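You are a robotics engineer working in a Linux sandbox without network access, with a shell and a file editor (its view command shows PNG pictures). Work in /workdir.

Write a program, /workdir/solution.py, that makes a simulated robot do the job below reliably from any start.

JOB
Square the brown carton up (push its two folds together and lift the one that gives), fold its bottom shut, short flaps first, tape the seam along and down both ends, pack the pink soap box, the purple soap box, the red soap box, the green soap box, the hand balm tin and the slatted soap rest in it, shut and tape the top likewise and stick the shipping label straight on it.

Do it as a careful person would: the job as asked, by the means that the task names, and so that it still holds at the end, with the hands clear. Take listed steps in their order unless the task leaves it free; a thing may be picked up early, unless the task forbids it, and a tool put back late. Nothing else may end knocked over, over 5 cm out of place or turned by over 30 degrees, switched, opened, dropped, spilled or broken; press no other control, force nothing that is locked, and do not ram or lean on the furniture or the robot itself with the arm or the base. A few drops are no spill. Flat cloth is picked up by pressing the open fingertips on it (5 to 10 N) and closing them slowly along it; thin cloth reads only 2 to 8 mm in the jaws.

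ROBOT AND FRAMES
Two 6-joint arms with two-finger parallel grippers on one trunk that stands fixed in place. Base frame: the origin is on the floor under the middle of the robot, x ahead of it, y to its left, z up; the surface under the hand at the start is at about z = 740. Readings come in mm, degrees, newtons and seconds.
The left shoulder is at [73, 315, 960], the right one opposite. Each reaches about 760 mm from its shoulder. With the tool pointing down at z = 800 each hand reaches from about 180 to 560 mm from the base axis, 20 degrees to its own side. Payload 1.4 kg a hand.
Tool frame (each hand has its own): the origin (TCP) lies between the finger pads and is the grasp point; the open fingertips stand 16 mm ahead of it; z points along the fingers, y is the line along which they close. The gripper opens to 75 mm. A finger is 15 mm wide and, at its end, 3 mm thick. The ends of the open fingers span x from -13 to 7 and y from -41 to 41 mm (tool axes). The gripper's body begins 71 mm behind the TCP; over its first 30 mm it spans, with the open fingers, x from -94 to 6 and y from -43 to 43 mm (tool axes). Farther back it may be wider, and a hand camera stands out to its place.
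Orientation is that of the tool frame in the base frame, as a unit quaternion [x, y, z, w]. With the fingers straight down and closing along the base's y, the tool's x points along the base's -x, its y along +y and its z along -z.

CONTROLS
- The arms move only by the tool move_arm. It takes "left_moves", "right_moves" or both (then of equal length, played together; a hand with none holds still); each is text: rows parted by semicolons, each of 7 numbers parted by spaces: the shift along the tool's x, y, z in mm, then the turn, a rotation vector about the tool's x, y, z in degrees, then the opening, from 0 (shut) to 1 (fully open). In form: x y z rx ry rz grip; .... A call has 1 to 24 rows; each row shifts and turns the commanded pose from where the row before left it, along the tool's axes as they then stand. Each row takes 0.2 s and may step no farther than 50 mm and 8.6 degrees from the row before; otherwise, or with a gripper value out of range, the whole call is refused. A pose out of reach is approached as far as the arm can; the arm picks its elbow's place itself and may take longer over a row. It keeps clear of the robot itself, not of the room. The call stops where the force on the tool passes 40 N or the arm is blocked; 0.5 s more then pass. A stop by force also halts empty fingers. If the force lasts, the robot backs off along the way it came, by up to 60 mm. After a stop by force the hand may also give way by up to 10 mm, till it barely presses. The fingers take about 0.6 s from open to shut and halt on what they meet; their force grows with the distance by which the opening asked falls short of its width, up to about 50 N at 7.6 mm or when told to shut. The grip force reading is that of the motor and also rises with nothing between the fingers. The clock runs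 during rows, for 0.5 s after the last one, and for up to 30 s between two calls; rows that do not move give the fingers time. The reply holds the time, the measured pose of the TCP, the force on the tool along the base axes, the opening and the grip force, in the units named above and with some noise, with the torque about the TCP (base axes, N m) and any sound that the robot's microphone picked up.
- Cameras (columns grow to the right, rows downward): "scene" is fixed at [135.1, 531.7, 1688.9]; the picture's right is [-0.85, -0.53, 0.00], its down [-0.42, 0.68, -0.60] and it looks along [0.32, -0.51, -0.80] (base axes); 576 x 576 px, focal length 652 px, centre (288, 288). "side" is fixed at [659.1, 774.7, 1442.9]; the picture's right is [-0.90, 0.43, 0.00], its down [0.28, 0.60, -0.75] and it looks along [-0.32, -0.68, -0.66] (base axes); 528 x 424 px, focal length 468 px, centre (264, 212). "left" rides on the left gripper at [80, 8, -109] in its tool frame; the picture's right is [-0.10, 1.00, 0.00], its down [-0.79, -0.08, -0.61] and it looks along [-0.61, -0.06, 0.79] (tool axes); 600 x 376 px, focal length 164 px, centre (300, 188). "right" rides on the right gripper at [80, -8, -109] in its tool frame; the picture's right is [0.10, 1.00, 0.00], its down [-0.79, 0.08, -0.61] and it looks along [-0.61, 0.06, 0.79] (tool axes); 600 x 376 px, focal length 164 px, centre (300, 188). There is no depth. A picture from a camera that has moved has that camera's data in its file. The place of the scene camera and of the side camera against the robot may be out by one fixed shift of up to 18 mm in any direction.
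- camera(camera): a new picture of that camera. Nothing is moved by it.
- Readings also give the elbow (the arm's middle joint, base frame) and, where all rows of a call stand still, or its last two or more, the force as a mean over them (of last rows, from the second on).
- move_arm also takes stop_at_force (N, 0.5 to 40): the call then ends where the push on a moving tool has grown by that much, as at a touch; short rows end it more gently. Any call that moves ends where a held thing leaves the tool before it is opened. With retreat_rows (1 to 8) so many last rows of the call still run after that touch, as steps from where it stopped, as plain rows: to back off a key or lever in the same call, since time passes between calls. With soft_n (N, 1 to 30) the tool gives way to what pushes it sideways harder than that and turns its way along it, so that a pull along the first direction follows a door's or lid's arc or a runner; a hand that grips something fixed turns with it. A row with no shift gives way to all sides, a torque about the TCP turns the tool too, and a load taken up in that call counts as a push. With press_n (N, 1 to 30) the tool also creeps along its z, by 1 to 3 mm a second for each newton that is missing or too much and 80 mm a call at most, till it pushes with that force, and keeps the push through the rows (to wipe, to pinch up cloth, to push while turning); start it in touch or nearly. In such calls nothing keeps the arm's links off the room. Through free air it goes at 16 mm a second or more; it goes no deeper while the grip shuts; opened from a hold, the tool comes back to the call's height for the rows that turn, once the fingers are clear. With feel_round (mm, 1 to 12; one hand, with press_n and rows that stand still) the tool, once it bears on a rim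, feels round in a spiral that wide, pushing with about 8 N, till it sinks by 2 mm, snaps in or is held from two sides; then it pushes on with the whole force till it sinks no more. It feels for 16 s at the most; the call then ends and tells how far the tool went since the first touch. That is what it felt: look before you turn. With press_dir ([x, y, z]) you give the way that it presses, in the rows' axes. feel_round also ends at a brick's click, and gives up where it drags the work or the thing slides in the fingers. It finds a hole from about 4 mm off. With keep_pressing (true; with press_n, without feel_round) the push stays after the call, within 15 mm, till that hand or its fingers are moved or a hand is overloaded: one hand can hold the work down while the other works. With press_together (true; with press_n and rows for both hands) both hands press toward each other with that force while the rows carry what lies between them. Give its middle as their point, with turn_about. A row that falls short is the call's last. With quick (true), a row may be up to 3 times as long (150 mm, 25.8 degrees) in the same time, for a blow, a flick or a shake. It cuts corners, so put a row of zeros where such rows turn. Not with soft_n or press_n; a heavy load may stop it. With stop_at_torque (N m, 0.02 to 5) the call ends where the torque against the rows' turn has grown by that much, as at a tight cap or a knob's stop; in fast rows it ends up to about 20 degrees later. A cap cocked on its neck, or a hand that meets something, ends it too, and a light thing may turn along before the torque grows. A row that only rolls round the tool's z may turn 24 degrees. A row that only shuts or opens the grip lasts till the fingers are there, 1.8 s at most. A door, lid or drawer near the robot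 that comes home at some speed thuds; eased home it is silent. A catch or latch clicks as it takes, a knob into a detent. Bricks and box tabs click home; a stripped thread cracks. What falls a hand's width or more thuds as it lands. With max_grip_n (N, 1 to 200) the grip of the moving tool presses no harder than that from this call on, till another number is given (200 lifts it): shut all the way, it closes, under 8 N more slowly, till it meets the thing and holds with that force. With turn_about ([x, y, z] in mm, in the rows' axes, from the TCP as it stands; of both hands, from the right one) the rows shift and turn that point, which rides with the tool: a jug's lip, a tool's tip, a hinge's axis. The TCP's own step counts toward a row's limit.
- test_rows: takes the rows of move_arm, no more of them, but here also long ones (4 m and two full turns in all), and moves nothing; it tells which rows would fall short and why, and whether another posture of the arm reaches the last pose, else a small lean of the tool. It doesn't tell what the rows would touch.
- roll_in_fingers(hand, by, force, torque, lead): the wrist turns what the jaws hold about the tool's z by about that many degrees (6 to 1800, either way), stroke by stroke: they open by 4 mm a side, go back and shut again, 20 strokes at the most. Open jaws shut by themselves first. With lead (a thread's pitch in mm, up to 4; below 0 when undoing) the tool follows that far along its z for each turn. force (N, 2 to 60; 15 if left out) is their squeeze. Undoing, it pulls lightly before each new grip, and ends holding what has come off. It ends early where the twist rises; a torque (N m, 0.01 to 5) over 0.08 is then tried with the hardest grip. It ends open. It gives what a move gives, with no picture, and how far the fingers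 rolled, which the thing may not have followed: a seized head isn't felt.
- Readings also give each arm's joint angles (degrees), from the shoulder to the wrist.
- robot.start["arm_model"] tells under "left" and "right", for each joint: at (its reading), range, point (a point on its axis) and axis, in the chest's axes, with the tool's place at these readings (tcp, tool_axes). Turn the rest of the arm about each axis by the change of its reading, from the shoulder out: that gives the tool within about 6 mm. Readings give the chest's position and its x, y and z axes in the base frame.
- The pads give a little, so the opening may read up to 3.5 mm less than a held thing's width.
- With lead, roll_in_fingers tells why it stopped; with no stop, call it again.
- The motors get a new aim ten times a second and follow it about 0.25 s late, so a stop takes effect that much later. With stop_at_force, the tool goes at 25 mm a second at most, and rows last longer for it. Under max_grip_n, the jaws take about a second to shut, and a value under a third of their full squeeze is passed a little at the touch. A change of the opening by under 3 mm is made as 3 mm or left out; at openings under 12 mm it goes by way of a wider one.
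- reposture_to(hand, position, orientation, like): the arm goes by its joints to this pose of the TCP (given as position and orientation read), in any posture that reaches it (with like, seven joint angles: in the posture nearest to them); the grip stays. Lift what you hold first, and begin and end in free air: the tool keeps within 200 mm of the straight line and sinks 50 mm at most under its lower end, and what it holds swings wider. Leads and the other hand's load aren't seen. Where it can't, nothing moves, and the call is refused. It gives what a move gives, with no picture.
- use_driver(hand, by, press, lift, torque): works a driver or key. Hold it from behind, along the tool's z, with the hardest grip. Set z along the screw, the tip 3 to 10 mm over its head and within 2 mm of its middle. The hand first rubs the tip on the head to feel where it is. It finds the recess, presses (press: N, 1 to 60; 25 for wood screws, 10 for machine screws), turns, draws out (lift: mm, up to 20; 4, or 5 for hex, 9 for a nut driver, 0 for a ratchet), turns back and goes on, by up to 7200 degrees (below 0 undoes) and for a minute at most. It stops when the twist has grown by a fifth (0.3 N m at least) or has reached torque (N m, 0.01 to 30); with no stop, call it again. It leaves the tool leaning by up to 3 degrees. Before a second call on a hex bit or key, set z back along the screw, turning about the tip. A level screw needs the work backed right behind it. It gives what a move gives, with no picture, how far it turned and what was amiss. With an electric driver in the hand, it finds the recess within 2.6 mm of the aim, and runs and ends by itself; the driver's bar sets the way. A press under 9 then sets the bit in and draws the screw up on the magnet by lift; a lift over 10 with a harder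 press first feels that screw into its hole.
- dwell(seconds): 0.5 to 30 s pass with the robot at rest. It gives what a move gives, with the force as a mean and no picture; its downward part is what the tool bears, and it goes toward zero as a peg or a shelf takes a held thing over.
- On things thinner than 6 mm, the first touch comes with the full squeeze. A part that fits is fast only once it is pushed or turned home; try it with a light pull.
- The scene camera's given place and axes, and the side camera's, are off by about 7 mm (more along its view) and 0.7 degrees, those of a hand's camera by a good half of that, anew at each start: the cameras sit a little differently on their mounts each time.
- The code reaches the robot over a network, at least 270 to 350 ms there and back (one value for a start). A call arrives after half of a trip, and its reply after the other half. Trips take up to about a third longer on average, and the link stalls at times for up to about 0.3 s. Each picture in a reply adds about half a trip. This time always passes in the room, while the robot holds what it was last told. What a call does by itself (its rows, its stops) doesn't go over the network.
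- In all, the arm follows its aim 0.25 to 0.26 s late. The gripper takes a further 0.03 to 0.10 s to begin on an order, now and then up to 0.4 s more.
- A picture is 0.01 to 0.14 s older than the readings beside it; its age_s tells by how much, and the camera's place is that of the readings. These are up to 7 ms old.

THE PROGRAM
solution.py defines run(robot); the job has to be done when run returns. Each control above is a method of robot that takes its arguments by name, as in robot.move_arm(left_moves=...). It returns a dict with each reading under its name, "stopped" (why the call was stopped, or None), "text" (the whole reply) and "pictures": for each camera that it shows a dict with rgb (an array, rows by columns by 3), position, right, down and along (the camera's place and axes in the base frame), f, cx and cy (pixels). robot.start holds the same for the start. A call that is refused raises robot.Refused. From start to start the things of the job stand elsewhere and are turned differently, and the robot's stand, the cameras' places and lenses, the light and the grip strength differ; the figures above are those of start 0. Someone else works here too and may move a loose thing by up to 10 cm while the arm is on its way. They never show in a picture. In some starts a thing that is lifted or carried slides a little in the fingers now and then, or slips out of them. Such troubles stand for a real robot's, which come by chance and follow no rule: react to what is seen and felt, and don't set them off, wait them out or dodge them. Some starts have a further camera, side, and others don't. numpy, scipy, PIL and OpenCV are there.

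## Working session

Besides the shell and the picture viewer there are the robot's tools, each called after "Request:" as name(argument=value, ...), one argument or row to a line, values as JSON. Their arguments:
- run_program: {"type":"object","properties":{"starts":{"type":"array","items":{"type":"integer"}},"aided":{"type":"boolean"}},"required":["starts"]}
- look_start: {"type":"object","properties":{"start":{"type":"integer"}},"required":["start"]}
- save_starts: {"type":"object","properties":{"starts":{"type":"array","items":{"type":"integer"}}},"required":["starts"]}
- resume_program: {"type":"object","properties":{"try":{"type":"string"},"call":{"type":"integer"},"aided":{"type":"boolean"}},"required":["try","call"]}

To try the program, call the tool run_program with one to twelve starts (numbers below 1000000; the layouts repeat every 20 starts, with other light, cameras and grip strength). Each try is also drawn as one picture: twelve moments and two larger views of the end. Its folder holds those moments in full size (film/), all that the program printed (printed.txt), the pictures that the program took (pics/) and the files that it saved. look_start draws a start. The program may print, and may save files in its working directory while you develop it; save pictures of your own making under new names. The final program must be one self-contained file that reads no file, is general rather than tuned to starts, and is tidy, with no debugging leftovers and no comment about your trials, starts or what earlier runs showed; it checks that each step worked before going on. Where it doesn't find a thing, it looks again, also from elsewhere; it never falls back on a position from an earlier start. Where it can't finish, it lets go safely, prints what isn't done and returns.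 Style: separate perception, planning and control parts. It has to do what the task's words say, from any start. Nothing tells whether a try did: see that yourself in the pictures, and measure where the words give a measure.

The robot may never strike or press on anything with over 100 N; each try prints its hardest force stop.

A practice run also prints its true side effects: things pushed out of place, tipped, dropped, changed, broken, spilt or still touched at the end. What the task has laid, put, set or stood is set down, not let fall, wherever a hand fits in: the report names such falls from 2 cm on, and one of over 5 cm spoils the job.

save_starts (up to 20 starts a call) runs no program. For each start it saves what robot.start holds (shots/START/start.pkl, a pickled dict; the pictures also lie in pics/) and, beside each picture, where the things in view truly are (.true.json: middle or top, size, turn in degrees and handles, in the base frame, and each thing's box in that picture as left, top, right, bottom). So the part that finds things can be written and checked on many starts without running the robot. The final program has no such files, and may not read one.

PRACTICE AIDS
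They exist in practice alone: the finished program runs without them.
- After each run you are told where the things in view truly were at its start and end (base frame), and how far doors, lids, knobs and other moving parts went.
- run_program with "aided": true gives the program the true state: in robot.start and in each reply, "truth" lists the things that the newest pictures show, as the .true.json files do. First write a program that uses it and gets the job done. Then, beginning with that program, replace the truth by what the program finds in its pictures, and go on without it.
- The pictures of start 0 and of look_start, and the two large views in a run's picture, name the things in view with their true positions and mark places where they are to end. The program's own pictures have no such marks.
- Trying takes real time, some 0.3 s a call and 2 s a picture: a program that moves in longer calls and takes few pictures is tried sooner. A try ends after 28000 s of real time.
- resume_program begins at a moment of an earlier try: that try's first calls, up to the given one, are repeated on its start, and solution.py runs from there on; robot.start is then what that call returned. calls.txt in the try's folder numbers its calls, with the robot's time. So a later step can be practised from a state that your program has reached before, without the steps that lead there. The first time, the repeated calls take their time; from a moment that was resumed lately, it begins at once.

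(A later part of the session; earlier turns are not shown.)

```bash
cd /workdir && cat src/a_geometry.py src/b_arm.py src/c_things.py
```

```text
import contextlib
import functools
import itertools
import math

import cv2
import numpy as np
from scipy.spatial.distance import cdist
from scipy.spatial.transform import Rotation

# --------------------------------------------------------------------------------------
# Geometry (mm, degrees, newtons; base frame unless said otherwise)
# --------------------------------------------------------------------------------------
X, Y, Z = np.eye(3)
SIDE = {"left": 1, "right": -1}
HANDS = tuple(SIDE)


def vec(*v):
    return np.array(v, float)


def unit(v):
    return np.asarray(v, float) / np.linalg.norm(v)


def sin(deg):
    return math.sin(math.radians(deg))


def cos(deg):
    return math.cos(math.radians(deg))


def wrap(deg, period=360.0):
    return (deg + period / 2) % period - period / 2


def rot(axis, deg):
    """The turn about a unit axis."""
    return cv2.Rodrigues(axis * math.radians(deg))[0]


def rotvec(R):
    return np.degrees(Rotation.from_matrix(R).as_rotvec())


def from_rotvec(v):
    return cv2.Rodrigues(np.radians(np.asarray(v, float)))[0]


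def heading(v):
    return math.degrees(math.atan2(v[1], v[0]))


def cross_matrix(v):
    return np.array([[0, -v[2], v[1]], [v[2], 0, -v[0]], [-v[1], v[0], 0]], float)


DOWN = np.diag([-1.0, 1.0, -1.0])


class Pose:
    """A rigid placement. pose @ other chains two of them, pose(x, y, z) places a point."""

    def __init__(self, p=(0, 0, 0), R=None):
        self.p = np.array(p, float)
        self.R = np.eye(3) if R is None else np.array(R, float)

    def __matmul__(self, other):
        return Pose(self.p + self.R @ other.p, self.R @ other.R)

    def __call__(self, *point):
        return self.apply(vec(*point))

    def apply(self, points):
        return np.asarray(points, float) @ self.R.T + self.p

    def inv(self):
        return Pose(-self.R.T @ self.p, self.R.T)

    def shifted(self, by):
        return Pose(self.p + by, self.R)

    def turned(self, R, about):
        return Pose(about + R @ (self.p - about), R @ self.R)

    def toward(self, other, part):
        turn = from_rotvec(rotvec(self.R.T @ other.R) * part)
        return Pose(self.p + (other.p - self.p) * part, self.R @ turn)

    @property
    def yaw(self):
        return heading(self.R[:, 0])


def upright(p, yaw):
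    return Pose(p, rot(Z, yaw))


def apart(a, b, reach=150.0):
    """About how far a point within reach of the origin moves between two poses."""
    return np.linalg.norm(a.p - b.p) + reach * math.radians(np.linalg.norm(rotvec(a.R.T @ b.R)))


# --------------------------------------------------------------------------------------
# The arms' build
# --------------------------------------------------------------------------------------
SHOULDER_OUT, UPPER_ARM, FOREARM, FOREARM_RISE, WRIST_LINK = 20.0, 264.0, 245.0, 60.0, 74.0
TCP_FROM_WRIST = vec(44, 0, 166)
HAND_MASS_CENTRE = vec(-40, 0, -100)
FINGERTIP = 16.0
FULL_OPENING = 75.0
# azimuth, shoulder, elbow, wrist pitch, wrist swing, roll
JOINT_LOW = vec(-140, -88, 2, -86, -88, -118)
JOINT_HIGH = vec(140, 118, 175, 86, 88, 118)
JOINT_STIFFNESS = vec(300, 300, 300, 15, 14, 11)  # N m per radian
WRIST_SAG = vec(0, 0, 0, 0.0037, 0.0037, 0)  # degrees per mm of the hand's lever
TOOL_AT_ZERO = np.array([[0, 0, 1], [0, 1, 0], [-1, 0, 0]], float)


def other(hand):
    return HANDS[1 - HANDS.index(hand)]


def arm_base(hand):
    return vec(60, 300 * SIDE[hand], 960)


def joints_for(hand, pose, longer=0.0):
    """The joint angles that give this tool pose, or None beyond the arm's length."""
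    wrist = pose.apply(-TCP_FROM_WRIST) - arm_base(hand)
    azimuth = heading(wrist)
    R = rot(Z, -azimuth) @ pose.R
    swing = np.degrees(np.arcsin(max(-1, min(1, R[1, 2]))))
    pitch = heading((R[0, 2], -R[2, 2]))
    out = math.hypot(*wrist[:2]) - SHOULDER_OUT - longer - WRIST_LINK * cos(pitch)
    up = wrist[2] + WRIST_LINK * sin(pitch)
    fore, span = math.hypot(FOREARM, FOREARM_RISE), math.hypot(out, up)
    if not 40 < span < UPPER_ARM + fore - 3:
        return None
    bend = math.acos((UPPER_ARM ** 2 + span ** 2 - fore ** 2) / (2 * UPPER_ARM * span))
    upper = heading((out, up)) + math.degrees(bend)
    lower = heading((out - UPPER_ARM * cos(upper), up - UPPER_ARM * sin(upper)))
    lower -= heading((FOREARM, FOREARM_RISE))
    roll = heading(((rot(Y, pitch) @ rot(Z, swing) @ TOOL_AT_ZERO).T @ R)[:, 0])
    return vec(azimuth, 90 - upper, upper - lower, pitch + lower, swing, roll)


def arm_chain(hand, q, longer=0.0):
    """The tool pose, and a point and the direction of each joint's axis."""
    p, R = arm_base(hand), np.eye(3)
    links = (((0, 0, 0), Z, q[0]), ((SHOULDER_OUT + longer, 0, 0), Y, q[1] - 90), ((UPPER_ARM, 0, 0), Y, q[2]),
             ((FOREARM, 0, FOREARM_RISE), Y, q[3]), ((WRIST_LINK, 0, 0), Z, q[4]), ((0, 0, 0), X, q[5]))
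    points, axes = np.empty((2, 6, 3))
    for i, (offset, axis, angle) in enumerate(links):
        p, R = p + R @ offset, R @ rot(axis, angle)
        points[i], axes[i] = p, R @ axis
    R = R @ TOOL_AT_ZERO
    return Pose(p + R @ TCP_FROM_WRIST, R), points, axes


def joint_torques(points, axes, force, at):
    """The torque (N mm) that a force at a point puts on each joint."""
    return ((at - points) @ cross_matrix(force) * axes).sum(axis=1)


class Arm:
    """An arm as it truly stands. Its readings are off by small errors that calibration finds:
    six joint offsets, the tool's shift in a middling pose, the base's tilt, the length, the camera's mount."""

    SPREAD = vec(0.3, 0.4, 0.4, 2.2, 2.2, 2.8, 2.5, 2.5, 5, 0.3, 0.3, 1, 3.5, 3.5, 8, 0.3, 0.3, 0.3)

    def __init__(self, hand, given_mount, errors=None):
        self.hand, self.given_mount = hand, given_mount
        self.errors = np.zeros(len(self.SPREAD)) if errors is None else errors
        side = SIDE[hand]
        usual = vec(0, 0.45, 0, 0, 0, 0, 0.5, -1.5 * side, -3.8, 0.2 * side, -0.5, -2.5, 0, 0, 0, 0, 0, 0)
        self.offsets, shift, tilt, (self.longer,), mount = np.split(usual + self.errors, (6, 9, 11, 12))
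        self.mount = given_mount @ Pose(mount[:3], from_rotvec(mount[3:]))
        middling = Pose((380, 300 * side, 850), DOWN)
        drift = arm_chain(hand, joints_for(hand, middling) + self.offsets)[0].p - middling.p
        self.stand = Pose(shift - drift).turned(from_rotvec((*tilt, 0)), arm_base(hand))
        self.unstand = self.stand.inv()

    def _slack(self, q):
        pose, points, axes = arm_chain(self.hand, q)
        return self.offsets + WRIST_SAG * joint_torques(points, axes, -Z, pose.apply(HAND_MASS_CENTRE))

    def at(self, q):
        """Where the tool truly is at these joint readings."""
        return self.stand @ arm_chain(self.hand, q + self._slack(q), self.longer)[0]

    def joints(self, pose):
        """The joint readings at which the tool truly has this pose, or None beyond the arm's length."""
        q = joints_for(self.hand, self.unstand @ pose, self.longer)
        return None if q is None else q - self._slack(q)

    def true(self, read):
        q = joints_for(self.hand, read)
        return read if q is None else self.at(q)

    def to_read(self, pose):
        q = self.joints(pose)
        return pose if q is None else arm_chain(self.hand, np.clip(q, JOINT_LOW, JOINT_HIGH))[0]

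    def margin(self, pose):
        """Degrees left to the nearest joint stop; below zero where the pose is out of reach."""
        q = self.joints(pose)
        return -99.0 if q is None else min((q - JOINT_LOW).min(), (JOINT_HIGH - q).min())


def under_load(hand, pose, *loads):
    """What to aim at so that the soft arm rests at pose while it exerts loads: (force, point)."""
    q = joints_for(hand, pose)
    if q is None:
        return pose
    _, points, axes = arm_chain(hand, q)
    torque = sum(joint_torques(points, axes, force, at) for force, at in loads) / 1000
    return arm_chain(hand, q + np.degrees(torque / JOINT_STIFFNESS))[0]


def tip_pose(point, R, tip=(0, 0, FINGERTIP)):
    """The tool pose that puts the middle between the fingertips, or another spot of the tool, at this point."""
    return Pose(point - R @ tip, R)


@functools.cache
def hand_balls(opening):
    """Balls (x, y, z, radius) in the tool frame that cover a hand; the first three cover its camera."""
    balls = [(82, 0, -112, 20), (45, 0, -109, 9), (15, 0, -109, 9), (-44, 0, -120, 33), (-44, 0, -160, 36)]
    balls += [(x, y, -86, 18) for x in (-79, -56, -32, -9) for y in (-28, 0, 28)]
    for side in (1, -1):
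        for x, y, z, r in ((2, 1.5, 13, 3), (-7, 1.5, 13, 3), (1, 3, 0, 6), (-11, 3, 0, 6), (-2, 6, -20, 9),
                           (-22, 6, -20, 9), (-5, 11, -44, 13), (-32, 11, -44, 13), (-8, 12, -62, 13),
                           (-45, 12, -62, 13), (-82, 10, -64, 12)):
            balls.append((x, side * (opening / 2 + y), z, r))
    return np.array(balls, float)


def placed(pose, balls):
    balls = np.reshape(balls, (-1, 4))
    return np.c_[pose.apply(balls[:, :3]), balls[:, 3]]


def arm_balls(hand, pose, opening):
    """Balls in the base frame that cover the hand, the wrist and the forearm."""
    balls = placed(pose, hand_balls(round(opening)))
    q = joints_for(hand, pose)
    if q is None:
        return balls
    _, points, axes = arm_chain(hand, q)
    wrist = [(*(points[4] + 54 * axes[4]), 33), (*points[3], 48), (*points[2], 55)]
    fore = [(*(points[2] + (points[3] - points[2]) * part), 42) for part in (0.25, 0.5, 0.75)]
    return np.vstack([balls, wrist, fore])


def ball_gap(a, b):
    return (cdist(a[:, :3], b[:, :3]) - a[:, None, 3] - b[None, :, 3]).min()


# --------------------------------------------------------------------------------------
# The things of the job
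# --------------------------------------------------------------------------------------
TABLE = 740.0
SHEET_LEAN = 32.0


class Solid:
    """A box, or a drum round its z axis. stuff says how it looks; without stuff it only hides and hinders."""

    def __init__(self, pose, size, stuff=None, drum=False):
        self.pose, self.size, self.stuff, self.drum = pose, np.array(size, float), stuff, drum


class Solids:
    """Several solids, stacked for quick questions."""

    def __init__(self, solids):
        self.R = np.array([s.pose.R for s in solids])
        self.p = np.array([s.pose.p for s in solids])
        self.half = np.array([s.size for s in solids]) / 2
        self.drums = np.array([s.drum for s in solids])

    def gaps(self, balls):
        """The distance from each ball to the nearest solid."""
        local = np.abs((balls[None, :, :3] - self.p[:, None]) @ self.R)
        local[self.drums, :, :2] = np.linalg.norm(local[self.drums, :, :2], axis=2, keepdims=True) * (1, 0)
        beyond = local - self.half[:, None]
        distance = np.linalg.norm(np.maximum(beyond, 0), axis=2) + np.minimum(beyond.max(axis=2), 0)
        return (distance - balls[:, 3]).min(axis=0)

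    def gap(self, balls):
        return self.gaps(balls).min()

    def hits(self, origin, rays):
        """How far along each ray (in ray lengths) each solid is met."""
        start = (origin - self.p)[:, None] @ self.R
        ahead = rays[None] @ self.R + 1e-9
        a, b = (-self.half[:, None] - start) / ahead, (self.half[:, None] - start) / ahead
        near, far = np.minimum(a, b).max(axis=2), np.maximum(a, b).min(axis=2)
        return np.where((near < far) & (near > 0), near, np.inf)


class Room:
    """What stands where: the solids and the pose of each thing, by name."""

    def __init__(self):
        self.poses = {}
        self.solids = {"table": [Solid(Pose((500, 0, TABLE - 50)), (1400, 2400, 100))],
                       "robot": [Solid(Pose((20, 0, 800)), (268, 760, 116)), Solid(Pose((0, 0, 1200)), (60, 60, 700))]
                       + [Solid(Pose(arm_base(hand) - 60 * Z), (110, 110, 120), drum=True) for hand in HANDS]}

    def put(self, name, pose, solids=None):
        self.poses[name] = pose
        self.solids[name] = SHAPES[name](pose) if solids is None else solids

    def remove(self, name):
        self.solids.pop(name, None)

    def without(self, *names):
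        return [solid for name, solids in self.solids.items() if name not in names for solid in solids]

    def floor_under(self, point, but):
        """The height of the top of what lies under a point of the bench, within a hand's width."""
        above = vec(*point[:2], TABLE + 100)
        return above[2] - Solids(self.without(but, "robot")).hits(above, -Z[None]).min()

    def obstacles(self, *but):
        return Solids(self.without(*but))


# The carton's own frame lies in the middle of the squared tube: x across the seam, y along it, z through it.
CARD = 3.5
HALF_WIDTH, HALF_LENGTH, FLAP = 81.7, 111.7, 80.0  # to the middle of the card
LONG_HINGE, SHORT_HINGE = 50.5, 46.5
NEAR, FAR, RIGHT, LEFT = range(4)  # the long flaps at -x and +x, the short ones at -y and +y
OPEN, SHUT = (0, 0, 0, 0), (90, 90, 90, 90)
ON_FLAPS, ON_BOTTOM = LONG_HINGE + FLAP + 0.5, LONG_HINGE + CARD / 2  # height of the middle as it stands
FLAT_SHEAR = 2.0
FOLD_LEFT, FOLD_RIGHT = 110.0, -270.0  # of the flat carton, from the middle of the wall that lies lowest


def carton_solids(middle, upper=OPEN, lower=OPEN, shear=90.0):
    across = vec(sin(shear), -cos(shear), 0) * (HALF_WIDTH - CARD / 2)
    first = -X * (HALF_WIDTH - CARD / 2)
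    along = Y * (HALF_LENGTH - CARD / 2)
    walls = ((first, 180), (first + 2 * across, 0), (first + across - along, shear + 180), (first + across + along, shear))
    solids = []
    for i, (centre, facing) in enumerate(walls):
        length, hinge = (2 * HALF_LENGTH, LONG_HINGE) if i < 2 else (2 * HALF_WIDTH, SHORT_HINGE)
        wall = middle @ upright(centre, facing) @ Pose(X * CARD / 2)
        solids.append(Solid(wall, (CARD, length, 2 * hinge), "card"))
        for end, angle in ((1, upper[i]), (-1, lower[i])):
            flap = wall @ Pose(end * hinge * Z, rot(Y, -end * angle)) @ Pose(end * FLAP / 2 * Z)
            solids.append(Solid(flap, (CARD, length - 9, FLAP), "card"))
    return solids


def lying_carton(place, shear=FLAT_SHEAR):
    """The carton on a long wall, an open end toward the robot; place is under the middle of that wall."""
    return carton_solids(place @ Pose(Z * (HALF_WIDTH + CARD / 2), np.c_[Z, Y, -X]), shear=shear)


class Carton:
    """The standing carton: its place on the table, whether it stands on open flaps, and how its upper flaps lie."""

    def __init__(self, place, on_flaps, flaps=OPEN):
        self.place, self.on_flaps, self.flaps = place, on_flaps, tuple(flaps)
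        self.middle = ON_FLAPS if on_flaps else ON_BOTTOM
        self.long_hinge, self.short_hinge = self.middle + LONG_HINGE, self.middle + SHORT_HINGE
        self.top = self.long_hinge + CARD / 2

    def at(self, place=None, flaps=None):
        return Carton(place or self.place, self.on_flaps, self.flaps if flaps is None else flaps)

    def flap(self, which, angle):
        """An upper flap's frame: origin in the middle of its crease, x out of its outer face, z toward its edge."""
        out, height = (HALF_WIDTH, self.long_hinge) if which in (NEAR, FAR) else (HALF_LENGTH, self.short_hinge)
        return self.place @ upright(height * Z, (180, 0, -90, 90)[which]) @ Pose(out * X, rot(Y, -angle))

    def holds(self, point):
        return all(np.abs(self.place.inv().apply(point)[:2]) < (HALF_WIDTH, HALF_LENGTH))

    def solids(self):
        return carton_solids(self.place.shifted(Z * self.middle), self.flaps, OPEN if self.on_flaps else SHUT)


class CartonOnEnd(Carton):
    """The carton halfway turned over: on an end wall, its open flaps pointing along y."""

    def __init__(self, place, flaps=OPEN):
        super().__init__(place, False, flaps)
        self.middle = HALF_LENGTH + CARD / 2

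    def at(self, place=None, flaps=None):
        return CartonOnEnd(place or self.place, self.flaps if flaps is None else flaps)

    def solids(self):
        return carton_solids(self.place @ Pose(Z * self.middle, rot(X, -90)), self.flaps, SHUT)


def resting(size, stuff):
    return lambda place: [Solid(place @ Pose(Z * size[2] / 2), size, stuff)]


# The gun's frame: origin in the handle, x toward the head, z along the roller's axle (up where it lies).
BOARD = 11.0
GUN_HALF, GUN_WEIGHT, GUN_MASS_CENTRE = 29.0, 4.8, vec(124, 10, 0)
ROLL, ROLL_RADIUS = vec(130, 25.5, 0), 53.0
ROLLER, ROLLER_RADIUS = vec(232, -31.5, 0), 14.0
HANDLE_WIDTH = 24.0


def gun_solids(gun):
    return [Solid(gun @ Pose((6.5, 0, 0)), (127, HANDLE_WIDTH, 28), "red"),
            Solid(gun @ Pose(ROLL), (2 * ROLL_RADIUS, 2 * ROLL_RADIUS, 52), "tape", drum=True),
            Solid(gun @ Pose(ROLL + 26 * Z), (74, 74, 3), "red", drum=True),
            Solid(gun @ Pose((215, -24, 0)), (62, 44, 56))]


# The label's frame: origin in its middle, x along it, into the feeder.
LABEL_SIZE, FEEDER_HEIGHT = vec(114, 76, 0.3), 75.0


def feeder_solids(label):
    return [Solid(label, LABEL_SIZE, "white"),
            Solid(label @ Pose((30, 0, -FEEDER_HEIGHT / 2 - 0.5)), (110, 120, FEEDER_HEIGHT), "dark")]


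# The goods, in the order of packing. Each one's frame lies under its middle, with x along it.
SOAP, TIN, REST = (82, 54, 31), (49, 49, 24), (90, 52, 19)
GOODS = {"pink soap box": SOAP, "purple soap box": SOAP, "red soap box": SOAP, "green soap box": SOAP,
         "hand balm tin": TIN, "slatted soap rest": REST}


def tin_solids(place):
    return [Solid(place @ Pose(Z * (TIN[2] - 1)), (47, 47, 2), "white", drum=True),
            Solid(place @ Pose(Z * (TIN[2] / 2 - 1)), (TIN[0], TIN[1], TIN[2] - 2), drum=True)]


def rest_solids(place):
    return [Solid(place @ Pose((x, 0, REST[2] - 2.5)), (10, REST[1], 5), "slats") for x in range(-40, 41, 16)]


SHAPES = {name: resting(SOAP, name.split()[0]) for name in GOODS if "box" in name}
SHAPES.update({"hand balm tin": tin_solids, "slatted soap rest": rest_solids, "carton": lying_carton,
               "goods board": resting((330, 170, BOARD), "wood"), "tool board": resting((320, 250, BOARD), "wood"),
               "gun": gun_solids, "feeder": feeder_solids})
```

```bash
cd /workdir && cat src/d_vision.py src/e_find.py
```

```text
# --------------------------------------------------------------------------------------
# Perception: pictures
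# --------------------------------------------------------------------------------------
# How stuff looks once the table is made grey: hue and its range, then the limits of saturation and of brightness
LOOKS = {"card": (35, 16, 0.2, 0.72, 0.25, 9), "wood": (32, 16, 0.38, 1.1, 0.1, 0.95),
         "slats": (32, 14, 0.4, 0.9, 0.62, 9), "tape": (34, 12, 0.66, 1.1, 0.3, 9),
         "pink": (345, 22, 0.14, 0.58, 0.5, 9), "red": (0, 18, 0.55, 1.1, 0.25, 9),
         "purple": (268, 30, 0.17, 1.1, 0.2, 9), "green": (130, 40, 0.16, 1.1, 0.2, 9),
         "white": (0, 360, -1, 0.2, 0.95, 9), "dark": (0, 360, -1, 1.1, -1, 0.36),
         "table": (0, 360, -1, 0.12, 0.45, 1.35)}


def likeness(hsv, stuff):
    """From 0 to 1: how much these colours look like the stuff."""
    hue, hue_range, least_sat, most_sat, least_value, most_value = LOOKS[stuff]
    h, s, v = np.moveaxis(hsv, -1, 0)
    room = ((hue_range - np.abs(wrap(h - hue))) / 8, (s - least_sat) / 0.1, (most_sat - s) / 0.1,
            (v - least_value) / 0.15, (most_value - v) / 0.15)
    return np.clip(functools.reduce(np.minimum, room) + 0.5, 0, 1)


def sample(image, pixels, outside=None):
    grid = pixels.astype(np.float32).reshape(len(pixels), -1, 2)
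    border = cv2.BORDER_REPLICATE if outside is None else cv2.BORDER_CONSTANT
    values = cv2.remap(image, grid, None, cv2.INTER_LINEAR, borderMode=border, borderValue=outside or 0)
    return values.reshape(*pixels.shape[:-1], *image.shape[2:])


def camera_pose(picture):
    axes = np.c_[picture["right"], picture["down"], picture["along"]]
    return Pose(picture["position"], Rotation.from_matrix(axes).as_matrix())


class View:
    """A hand camera's picture, with the posture it was taken in and the parts that the robot hides."""

    def __init__(self, picture, arm, opening, other_arm, grey=None):
        self.hand, self.opening, self.other_arm = arm.hand, opening, other_arm
        self.rgb = cv2.GaussianBlur(picture["rgb"], (0, 0), 0.6)
        self.focal, self.centre = picture["f"], vec(picture["cx"], picture["cy"]) - 0.5
        self.joints = joints_for(arm.hand, camera_pose(picture) @ arm.given_mount.inv())
        self.set_arm(arm)
        self.grey = self._table_colour() if grey is None else grey

    def set_arm(self, arm):
        self.tool = arm.at(self.joints)
        self.camera = self.tool @ arm.mount
        self.hidden = np.zeros(self.rgb.shape[:2], np.uint8)
        parts = [list(itertools.product((-94, 8), (-48, 48), (-62, -125)))]
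        for side in (1, -1):
            inner = side * self.opening / 2
            finger = ((7, 4, 17), (-13, 4, 17), (8, 12, -20), (8, 29, -50), (8, 29, -65), (-94, 29, -55))
            parts.append([(x, inner + side * y, z) for x, out, z in finger for y in (0, out)])
        for corners in parts:
            cv2.fillConvexPoly(self.hidden, cv2.convexHull(np.int32(self.project(self.tool.apply(corners)))), 1)
        for *centre, radius in self.other_arm:
            depth = self.depth(vec(*centre))
            if depth > 30:
                size = 1.2 * radius * self.focal * np.linalg.norm(centre - self.camera.p) / depth ** 2
                cv2.circle(self.hidden, tuple(np.int32(self.project(vec(*centre)))), int(min(size, 200)), 1, -1)
        self.hidden = cv2.dilate(self.hidden, np.ones((9, 9), np.uint8))

    def depth(self, points):
        return (points - self.camera.p) @ self.camera.R[:, 2]

    def project(self, points):
        local = (points - self.camera.p) @ self.camera.R
        return local[..., :2] / np.maximum(local[..., 2:], 1) * self.focal + self.centre

    def rays(self, pixels):
        return np.c_[(pixels - self.centre) / self.focal, np.ones(len(pixels))] @ self.camera.R.T

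    def shows(self, pixels):
        return sample(self.hidden, pixels, outside=1) == 0

    def colours(self, pixels=None):
        """Hue, saturation and brightness against the table's, at these pixels or all over."""
        rgb = self.rgb if pixels is None else sample(self.rgb, pixels)
        return cv2.cvtColor((rgb / self.grey).astype(np.float32), cv2.COLOR_RGB2HSV)

    def _table_colour(self):
        """The table is the bluest of what fills much of the view down."""
        spots = np.stack(np.meshgrid(np.arange(300, 560, 4.0), np.arange(-450, 450, 4.0), [TABLE]), -1)[:, :, 0]
        pixels = self.project(spots)
        rgb = sample(self.rgb, pixels)[self.shows(pixels)].astype(float) + 1
        rgb = rgb[rgb.min(axis=1) > 50]
        warmth = rgb[:, :2].sum(axis=1) / rgb[:, 2]
        low, high = np.percentile(warmth, (8, 35))
        return np.median(rgb[(warmth >= low) & (warmth <= high)], axis=0)


# --------------------------------------------------------------------------------------
# Perception: fitting solids to pictures
# --------------------------------------------------------------------------------------
def rim_points(solid, eye, spacing):
    """Points on a solid's outline as seen from eye, the edges' directions, and ways out of the solid (all local)."""
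    half = solid.size / 2
    if solid.drum:
        angles = np.linspace(0, 2 * np.pi, max(8, int(2 * np.pi * half[0] / spacing)), endpoint=False)
        out = np.c_[np.cos(angles), np.sin(angles), 0 * angles]
        near_side = out @ eye > half[0]
        height = np.where(near_side, -1, 1) * np.sign(eye[2]) * half[2]
        return out * half[0] + np.outer(height, Z), np.cross(Z, out), out + np.outer(np.sign(height), Z)
    points, ways, outs = [], [], []
    for a, (j, k) in enumerate(((1, 2), (2, 0), (0, 1))):
        for sj, sk in itertools.product((1, -1), repeat=2):
            if solid.size[a] >= 10 and (eye[j] * sj > half[j]) != (eye[k] * sk > half[k]):
                count = max(2, int(solid.size[a] / spacing))
                out = np.zeros((count, 3))
                out[:, j], out[:, k] = sj, sk
                edge = out * half
                edge[:, a] = ((np.arange(count) + 0.5) / count - 0.5) * (solid.size[a] - 4)
                points.append(edge)
                ways.append(np.tile(np.eye(3)[a], (count, 1)))
                outs.append(out)
    return [np.vstack(part) if part else np.zeros((0, 3)) for part in (points, ways, outs)]


def outline(view, solids, others, spacing=4.0):
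    """Where the view should show the solids' borders against other stuff:
    the points, the outward normals in the picture, and the numbers of their solids."""
    parts = []
    for i, solid in enumerate(solids):
        if solid.stuff:
            eye = solid.pose.inv().apply(view.camera.p)
            points, ways, outs = rim_points(solid, eye, spacing * max(100, np.linalg.norm(eye)) / view.focal)
            R = solid.pose.R.T
            parts.append(np.c_[solid.pose.apply(points), ways @ R, outs @ R, np.full(len(points), i)])
    rows = np.vstack(parts)
    if len(rows):
        rows = rows[(view.depth(rows[:, :3]) > 25) & view.shows(view.project(rows[:, :3]))]
    if not len(rows):
        return np.zeros((0, 3)), np.zeros((0, 2)), np.zeros(0, int)
    points, pixels = rows[:, :3], view.project(rows[:, :3])
    normals = (view.project(points + rows[:, 3:6]) - pixels)[:, ::-1] * (1, -1)
    normals *= np.sign(((view.project(points + rows[:, 6:9]) - pixels) * normals).sum(axis=1))[:, None]
    normals /= np.linalg.norm(normals, axis=1)[:, None] + 1e-9
    everything, owners = Solids(solids + others), rows[:, 9].astype(int)
    stuffs = np.array([solid.stuff or "" for solid in solids + others] + [""])
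    beyond = everything.hits(view.camera.p, view.rays(pixels + 1.5 * normals))
    behind = stuffs[np.where(np.isfinite(beyond.min(axis=0)), beyond.argmin(axis=0), -1)]
    before = everything.hits(view.camera.p, points - view.camera.p)
    before[owners, np.arange(len(owners))] = np.inf
    keep = (before.min(axis=0) > 0.985) & (behind != stuffs[owners])
    return points[keep], normals[keep], owners[keep]


def match_edges(view, pixels, normals, stuffs, reach):
    """How far along each normal the stuff truly ends, and how plainly (0 to 1)."""
    steps = np.arange(-reach - 2, reach + 2.01, 0.5)
    line = pixels[:, None] + steps[None, :, None] * normals[:, None]
    lab = cv2.cvtColor(sample(view.rgb, line).astype(np.float32) / 255, cv2.COLOR_RGB2Lab) * (0.6, 1, 1)
    change = np.linalg.norm(lab[:, 5:-3] - lab[:, 3:-5], axis=2) * view.shows(line[:, 4:-4])
    hsv, like = view.colours(line), np.zeros(line.shape[:2])
    for stuff in set(stuffs):
        like[stuffs == stuff] = likeness(hsv[stuffs == stuff], stuff)
    inside, outside = np.maximum(like[:, :-8], like[:, 2:-6]), like[:, 8:]
    steps, rows = steps[4:-4], np.arange(len(pixels))
    merit = change * (0.1 + inside) * (1.3 - outside) * np.exp(-0.5 * (steps / reach) ** 2)
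    best = np.clip(merit.argmax(axis=1), 1, len(steps) - 2)
    for _ in range(2):
        rise = np.sign(change[rows, best + 1] - change[rows, best - 1]).astype(int)
        best = np.clip(best + rise * (change[rows, best + rise] > change[rows, best]), 1, len(steps) - 2)
    a, b, c = (change[rows, best + i] for i in (-1, 0, 1))
    between = np.clip(0.5 * (a - c) / np.minimum(a - 2 * b + c, -1e-6), -1, 1)
    return steps[best] + 0.5 * between, np.clip(b / 4, 0, 1) * np.clip(0.2 + inside[rows, best], 0, 1)


def twists(poses, moved):
    """The small motions (turn in radians, shift at the origin) that take poses to moved."""
    turn = Rotation.from_matrix([b.R @ a.R.T for a, b in zip(poses, moved)]).as_rotvec()
    shift = np.array([b.p - a.p for a, b in zip(poses, moved)])
    return np.c_[turn, shift - np.cross(turn, [a.p for a in poses])]


class Fit:
    """Adjusts a model's numbers till its outline lies on the views' edges.
    model(numbers) gives the views' camera poses and the solids; spread says how far each number may be off."""

    EDGE_NOISE = 2.0  # pixels, as neighbouring points err alike
    CAMERA_PLAY = vec(0.002, 0.002, 0.002, 0.6, 0.6, 0.6)  # radians and mm

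    def __init__(self, views, model, usual, spread, others, reaches, start=None, play=1.0):
        self.views, self.model, self.others = views, model, others
        usual, spread = np.array(usual, float), np.array(spread, float)
        count = len(usual)
        scale = np.r_[spread, np.tile(self.CAMERA_PLAY * play, len(views))]
        off = np.zeros(len(scale))
        off[:count] = 0 if start is None else (start - usual) / spread
        cameras, solids = model(usual + spread * off[:count])
        poses = cameras + [solid.pose for solid in solids]
        motions = []
        for change in np.diag(spread) * 0.01:
            cameras, solids = model(usual + spread * off[:count] + change)
            motions.append(twists(poses, cameras + [solid.pose for solid in solids]) * 100)
        self.motions = np.stack(motions, axis=2)
        for reach in reaches:
            slopes, misses, plain = self._measure(usual + spread * off[:count], off * scale, reach, scale)
            step = np.zeros(len(off))
            for softness in (reach / 2, reach / 3, reach / 4, reach / 5):
                weights = plain / (1 + ((misses - slopes @ step) / max(softness, 0.6)) ** 2) / self.EDGE_NOISE ** 2
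                normal = slopes.T @ (slopes * weights[:, None]) + np.eye(len(off))
                step = np.linalg.solve(normal, slopes.T @ (weights * misses) - off)
            off += step
        self.numbers = usual + spread * off[:count]
        self.doubt = spread * np.sqrt(np.diag(np.linalg.inv(normal))[:count])
        self.agrees = (np.abs(misses - slopes @ step) < 1.2) & (plain > 0.5)
        self.share = self.agrees.sum() / max(len(self.agrees), 15)

    def _measure(self, numbers, values, reach, scale):
        (cameras, solids), count = self.model(numbers), len(numbers)
        stuffs = np.array([solid.stuff or "" for solid in solids])
        slopes, misses, plain, self.marks = [np.zeros((0, len(values)))], [[]], [[]], []
        for i, (view, camera) in enumerate(zip(self.views, cameras)):
            own = slice(count + 6 * i, count + 6 * i + 6)
            kept, view.camera = view.camera, Pose(camera.p + values[own][3:],
                                                  from_rotvec(np.degrees(values[own][:3])) @ camera.R)
            points, normals, owners = outline(view, solids, self.others)
            if len(points):
                pixels = view.project(points)
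                miss, how = match_edges(view, pixels, normals, stuffs[owners], reach)
                across = np.c_[normals * view.focal, -((pixels - view.centre) * normals).sum(axis=1)]
                pull = across @ view.camera.R.T / view.depth(points)[:, None]
                slope = np.zeros((len(points), len(values)))
                motion = self.motions[len(cameras) + owners] - self.motions[i]
                slope[:, :count] = np.einsum("ni,nik->nk", np.c_[np.cross(points, pull), pull], motion)
                slope[:, own] = -np.c_[np.cross(points - view.camera.p, pull), pull] * scale[own]
                slopes.append(slope)
                misses.append(miss)
                plain.append(how)
                self.marks.append((i, pixels, owners))
            view.camera = kept
        return np.vstack(slopes), np.concatenate(misses), np.concatenate(plain)


def nudged(pose, numbers):
    """The pose shifted by (x, y) and turned about the upright by the third number."""
    return Pose(pose.p + (*numbers[:2], 0), rot(Z, numbers[2]) @ pose.R)


def search(views, shape, guess, span, turns, step, taken=()):
    """Tries a shape at places round the guess, but not inside the solids of taken. Gives the best pose,
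    and by how much its stuff lies more inside its outline than outside (0 to 1)."""
    line = np.arange(-span, span + 0.1, step)
    shifts = np.stack(np.meshgrid(line, line, [0.0]), axis=-1).reshape(-1, 3)
    scores, counts = np.zeros((2, len(turns), len(shifts)))
    stuffs = np.array([solid.stuff or "" for solid in shape(guess)])
    for view in views:
        hsv = view.colours()
        maps = {stuff: np.where(view.hidden, np.nan, cv2.GaussianBlur(likeness(hsv, stuff), (0, 0), 1)).astype(np.float32)
                for stuff in set(stuffs) - {""}}
        mask, view.hidden = view.hidden, np.zeros_like(view.hidden)
        for i, turn in enumerate(turns):
            points, normals, owners = outline(view, shape(nudged(guess, (0, 0, turn))), [], 2.5 * step)
            for stuff, like in maps.items():
                own = stuffs[owners] == stuff
                if own.any():
                    pixels = view.project(points[own] + shifts[:, None])
                    aside = normals[own] * np.maximum(0.8 * step * view.focal / view.depth(points[own]), 1.5)[:, None]
                    contrast = sample(like, pixels - aside, np.nan) - sample(like, pixels + aside, np.nan)
                    scores[i] += np.nansum(contrast, axis=1)
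                    counts[i] += 0.35 * own.sum() + 0.65 * np.isfinite(contrast).sum(axis=1)
        view.hidden = mask
    scores /= np.maximum(counts, 6)
    if taken:
        scores[:, Solids(taken).gaps(np.c_[guess.p + 15 * Z + shifts, np.full(len(shifts), 12)]) < 0] = -1
    i, j = np.unravel_index(scores.argmax(), scores.shape)
    return nudged(guess, (*shifts[j, :2], turns[i])), scores[i, j]


# --------------------------------------------------------------------------------------
# Perception: finding the things and the arms' errors
# --------------------------------------------------------------------------------------
FINE, PULL_IN = (5, 3, 2, 2), (10, 6, 4, 3, 2, 2)  # pixels searched for an edge, round by round
NEARBY, PLAIN = 45, 0.78


def calibrate(arms, views, poses, others, reaches):
    """Fits the arms' errors and the things' places to all views at once, and sets the views right."""
    count = len(Arm.SPREAD)

    def unpack(numbers):
        fitted = {hand: Arm(hand, arms[hand].given_mount, numbers[i * count:(i + 1) * count])
                  for i, hand in enumerate(HANDS)}
        return fitted, dict(zip(poses, map(nudged, poses.values(), numbers[2 * count:].reshape(-1, 3))))

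    def model(numbers):
        fitted, places = unpack(numbers)
        return ([fitted[view.hand].at(view.joints) @ fitted[view.hand].mount for view in views],
                [solid for name, place in places.items() for solid in SHAPES[name](place)])

    spread = np.r_[Arm.SPREAD, Arm.SPREAD, np.tile((40, 40, 8), len(poses))]
    start = np.r_[arms["left"].errors, arms["right"].errors, np.zeros(3 * len(poses))]
    fit = Fit(views, model, 0 * spread, spread, others, reaches, start)
    arms, poses = unpack(fit.numbers)
    for view in views:
        view.set_arm(arms[view.hand])
    return arms, poses, fit


def settle(views, shape, guess, others, reaches=FINE, more=(), more_spread=()):
    """Fits shape(pose, *more numbers) to the views from a near guess. Gives the pose and the fit."""
    cameras = [view.camera for view in views]
    fit = Fit(views, lambda numbers: (cameras, shape(nudged(guess, numbers), *numbers[3:])),
              (0, 0, 0, *more), (25, 25, 12, *more_spread), others, reaches)
    return nudged(guess, fit.numbers), fit


def nearest_views(views, point, count):
    def cost(view):
        seen = view.depth(point) > 50 and view.shows(view.project(point)[None])[0]
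        ray = point - view.camera.p
        return np.linalg.norm(ray) ** 2 / max(-ray[2], 1) + (0 if seen else 1e4)

    return sorted(views, key=cost)[:count]


def find(views, shape, guess, span, turns, others, step=4.0, reaches=FINE, more=((),), more_spread=(), taken=()):
    """Fits shape(pose, *more numbers) at the guess and, unless it plainly lies there, at the best place of a search.
    Gives the pose, the further numbers, and how well the outline agrees (0 to 1)."""
    def fitted(start, numbers):
        pose, fit = settle(views, shape, start, others, reaches, numbers, more_spread)
        return pose, fit.numbers[3:], fit.share

    found = [fitted(guess, more[0])] if span <= NEARBY else []
    if not found or found[0][2] < PLAIN:
        searched = [(*search(views, lambda pose: shape(pose, *numbers), guess, span, list(turns), step, taken), numbers)
                    for numbers in more]
        start, contrast, numbers = max(searched, key=lambda result: result[1])
        pose, numbers, share = fitted(start, numbers)
        found.append((pose, numbers, min(share, 2.5 * contrast)))
    return max(found, key=lambda result: result[2])


def find_sheets(views, others):
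    """The sheets of paper that lean at the back of the bench, as one slab for each strip of the table."""
    xs, slabs = np.arange(480, 800, 4.0), []
    for middle in range(-420, 421, 70):
        spots = np.array([(x, middle + y, TABLE) for x in xs for y in (-24, -8, 8, 24)])
        shades = []
        for view in views:
            pixels = view.project(spots)
            seen = view.shows(pixels) & (view.depth(spots) > 50)
            for near in (0 * X, -25 * X, 25 * Y, -25 * Y):
                seen &= Solids(others).hits(view.camera.p, spots + near - view.camera.p).min(axis=0) > 1
            shades.append(np.ma.array(view.colours(pixels[:, None])[:, 0, 2], mask=~seen).reshape(len(xs), -1))
        shades = np.ma.hstack(shades)
        rises = shades[4:] - shades[:-4]
        rise = np.ma.median(rises, axis=1).filled(0) * (rises.count(axis=1) >= 10)
        if rise.max() > 0.12:
            foot = xs[np.argmax(rise > max(0.12, 0.5 * rise.max())) + 2]
            slabs.append(Solid(Pose((foot, middle, TABLE), rot(Y, SHEET_LEAN)) @ Pose((50, 0, 160)), (100, 180, 320)))
    return slabs


def find_thing(views, room, name, guess, span, turns, step=4.0):
    """Finds a thing of known shape, puts it into the room, and tells how sure that is (0 to 1)."""
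    pose, _, sure = find(nearest_views(views, guess.p, 4), SHAPES[name], guess, span, turns,
                         room.without("table", name), step)
    room.put(name, pose)
    return sure


def find_item(views, room, name, guess, span):
    """One of the goods, on whatever bears it at the place where it is found, and how sure that is."""
    others = room.without("table", name)
    taken = [solid for each in GOODS if each != name for solid in room.solids.get(each, ())]
    turns = [0] if "tin" in name else range(-min(span // 2, 90), min(span // 2, 90) + 1, 6)
    pose, _, sure = find(views, SHAPES[name], guess, span, turns, others, taken=taken)
    floor = room.floor_under(pose.p, name)
    if abs(floor - pose.p[2]) > 4:
        ray = pose.p - views[0].camera.p
        pose, _, sure = find(views, SHAPES[name], pose.shifted(ray * (floor - pose.p[2]) / ray[2]), 24, turns, others)
    return pose, sure


def map_bench(views, arms, room):
    """Finds the arms' errors and the things on the bench. Tells how sure the least sure finding is."""
    others = room.without("table")
    guess = search(views[:1], lying_carton, upright((370, 50, TABLE), 0), 160, range(-20, 21, 4), 8)[0]
    fitted, poses, _ = calibrate(arms, views[:1], {"carton": guess}, others, (24, 16, 10, 6))
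    fitted, poses, fit = calibrate(fitted, views, poses, others, (24, 16, 10, 6, 4, 3, 2))
    arms.update(fitted)
    room.put("carton", poses["carton"])
    sure = [fit.share,
            find_thing(views, room, "feeder", upright((470, -440, TABLE + BOARD + FEEDER_HEIGHT), 0), 200, range(-24, 25, 6), 6)]
    beside = upright((*room.poses["feeder"].p[:2], TABLE), room.poses["feeder"].yaw)
    sure += [find_thing(views, room, "gun", beside @ Pose((-120, 130, BOARD + GUN_HALF)), 130, range(-18, 19, 3)),
             find_thing(views, room, "tool board", beside @ Pose((-35, 62, 0)), 60, range(-6, 7, 3)),
             find_thing(views, room, "goods board", upright((420, 350, TABLE), 0), 190, range(-90, 90, 3), 6)]
    room.solids["goods"] = resting((315, 155, SOAP[2]), None)(room.poses["goods board"].shifted(Z * BOARD))
    room.solids["sheets"] = find_sheets(views, room.without("table"))
    return sure


def find_lying(views, guess, shears, span, others):
    """The carton on a long wall, opened to about one of these angles: its place, its angle, and how sure that is."""
    place, (shear,), sure = find(views, lying_carton, guess, span, range(-span // 5, span // 5 + 1, 4), others, 5,
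                                 PULL_IN, [(shear,) for shear in shears], (8,))
    return place, shear, sure


def find_standing(views, expected, span, others):
    """The standing carton with its upper flaps as they are, and how sure that is."""
    place, flaps, sure = find(views, lambda place, *flaps: expected.at(place, flaps).solids(), expected.place, span,
                              range(-span // 3, span // 3 + 1, 5), others, 5, PULL_IN, [expected.flaps], (10,) * 4)
    return expected.at(place, flaps), sure
```

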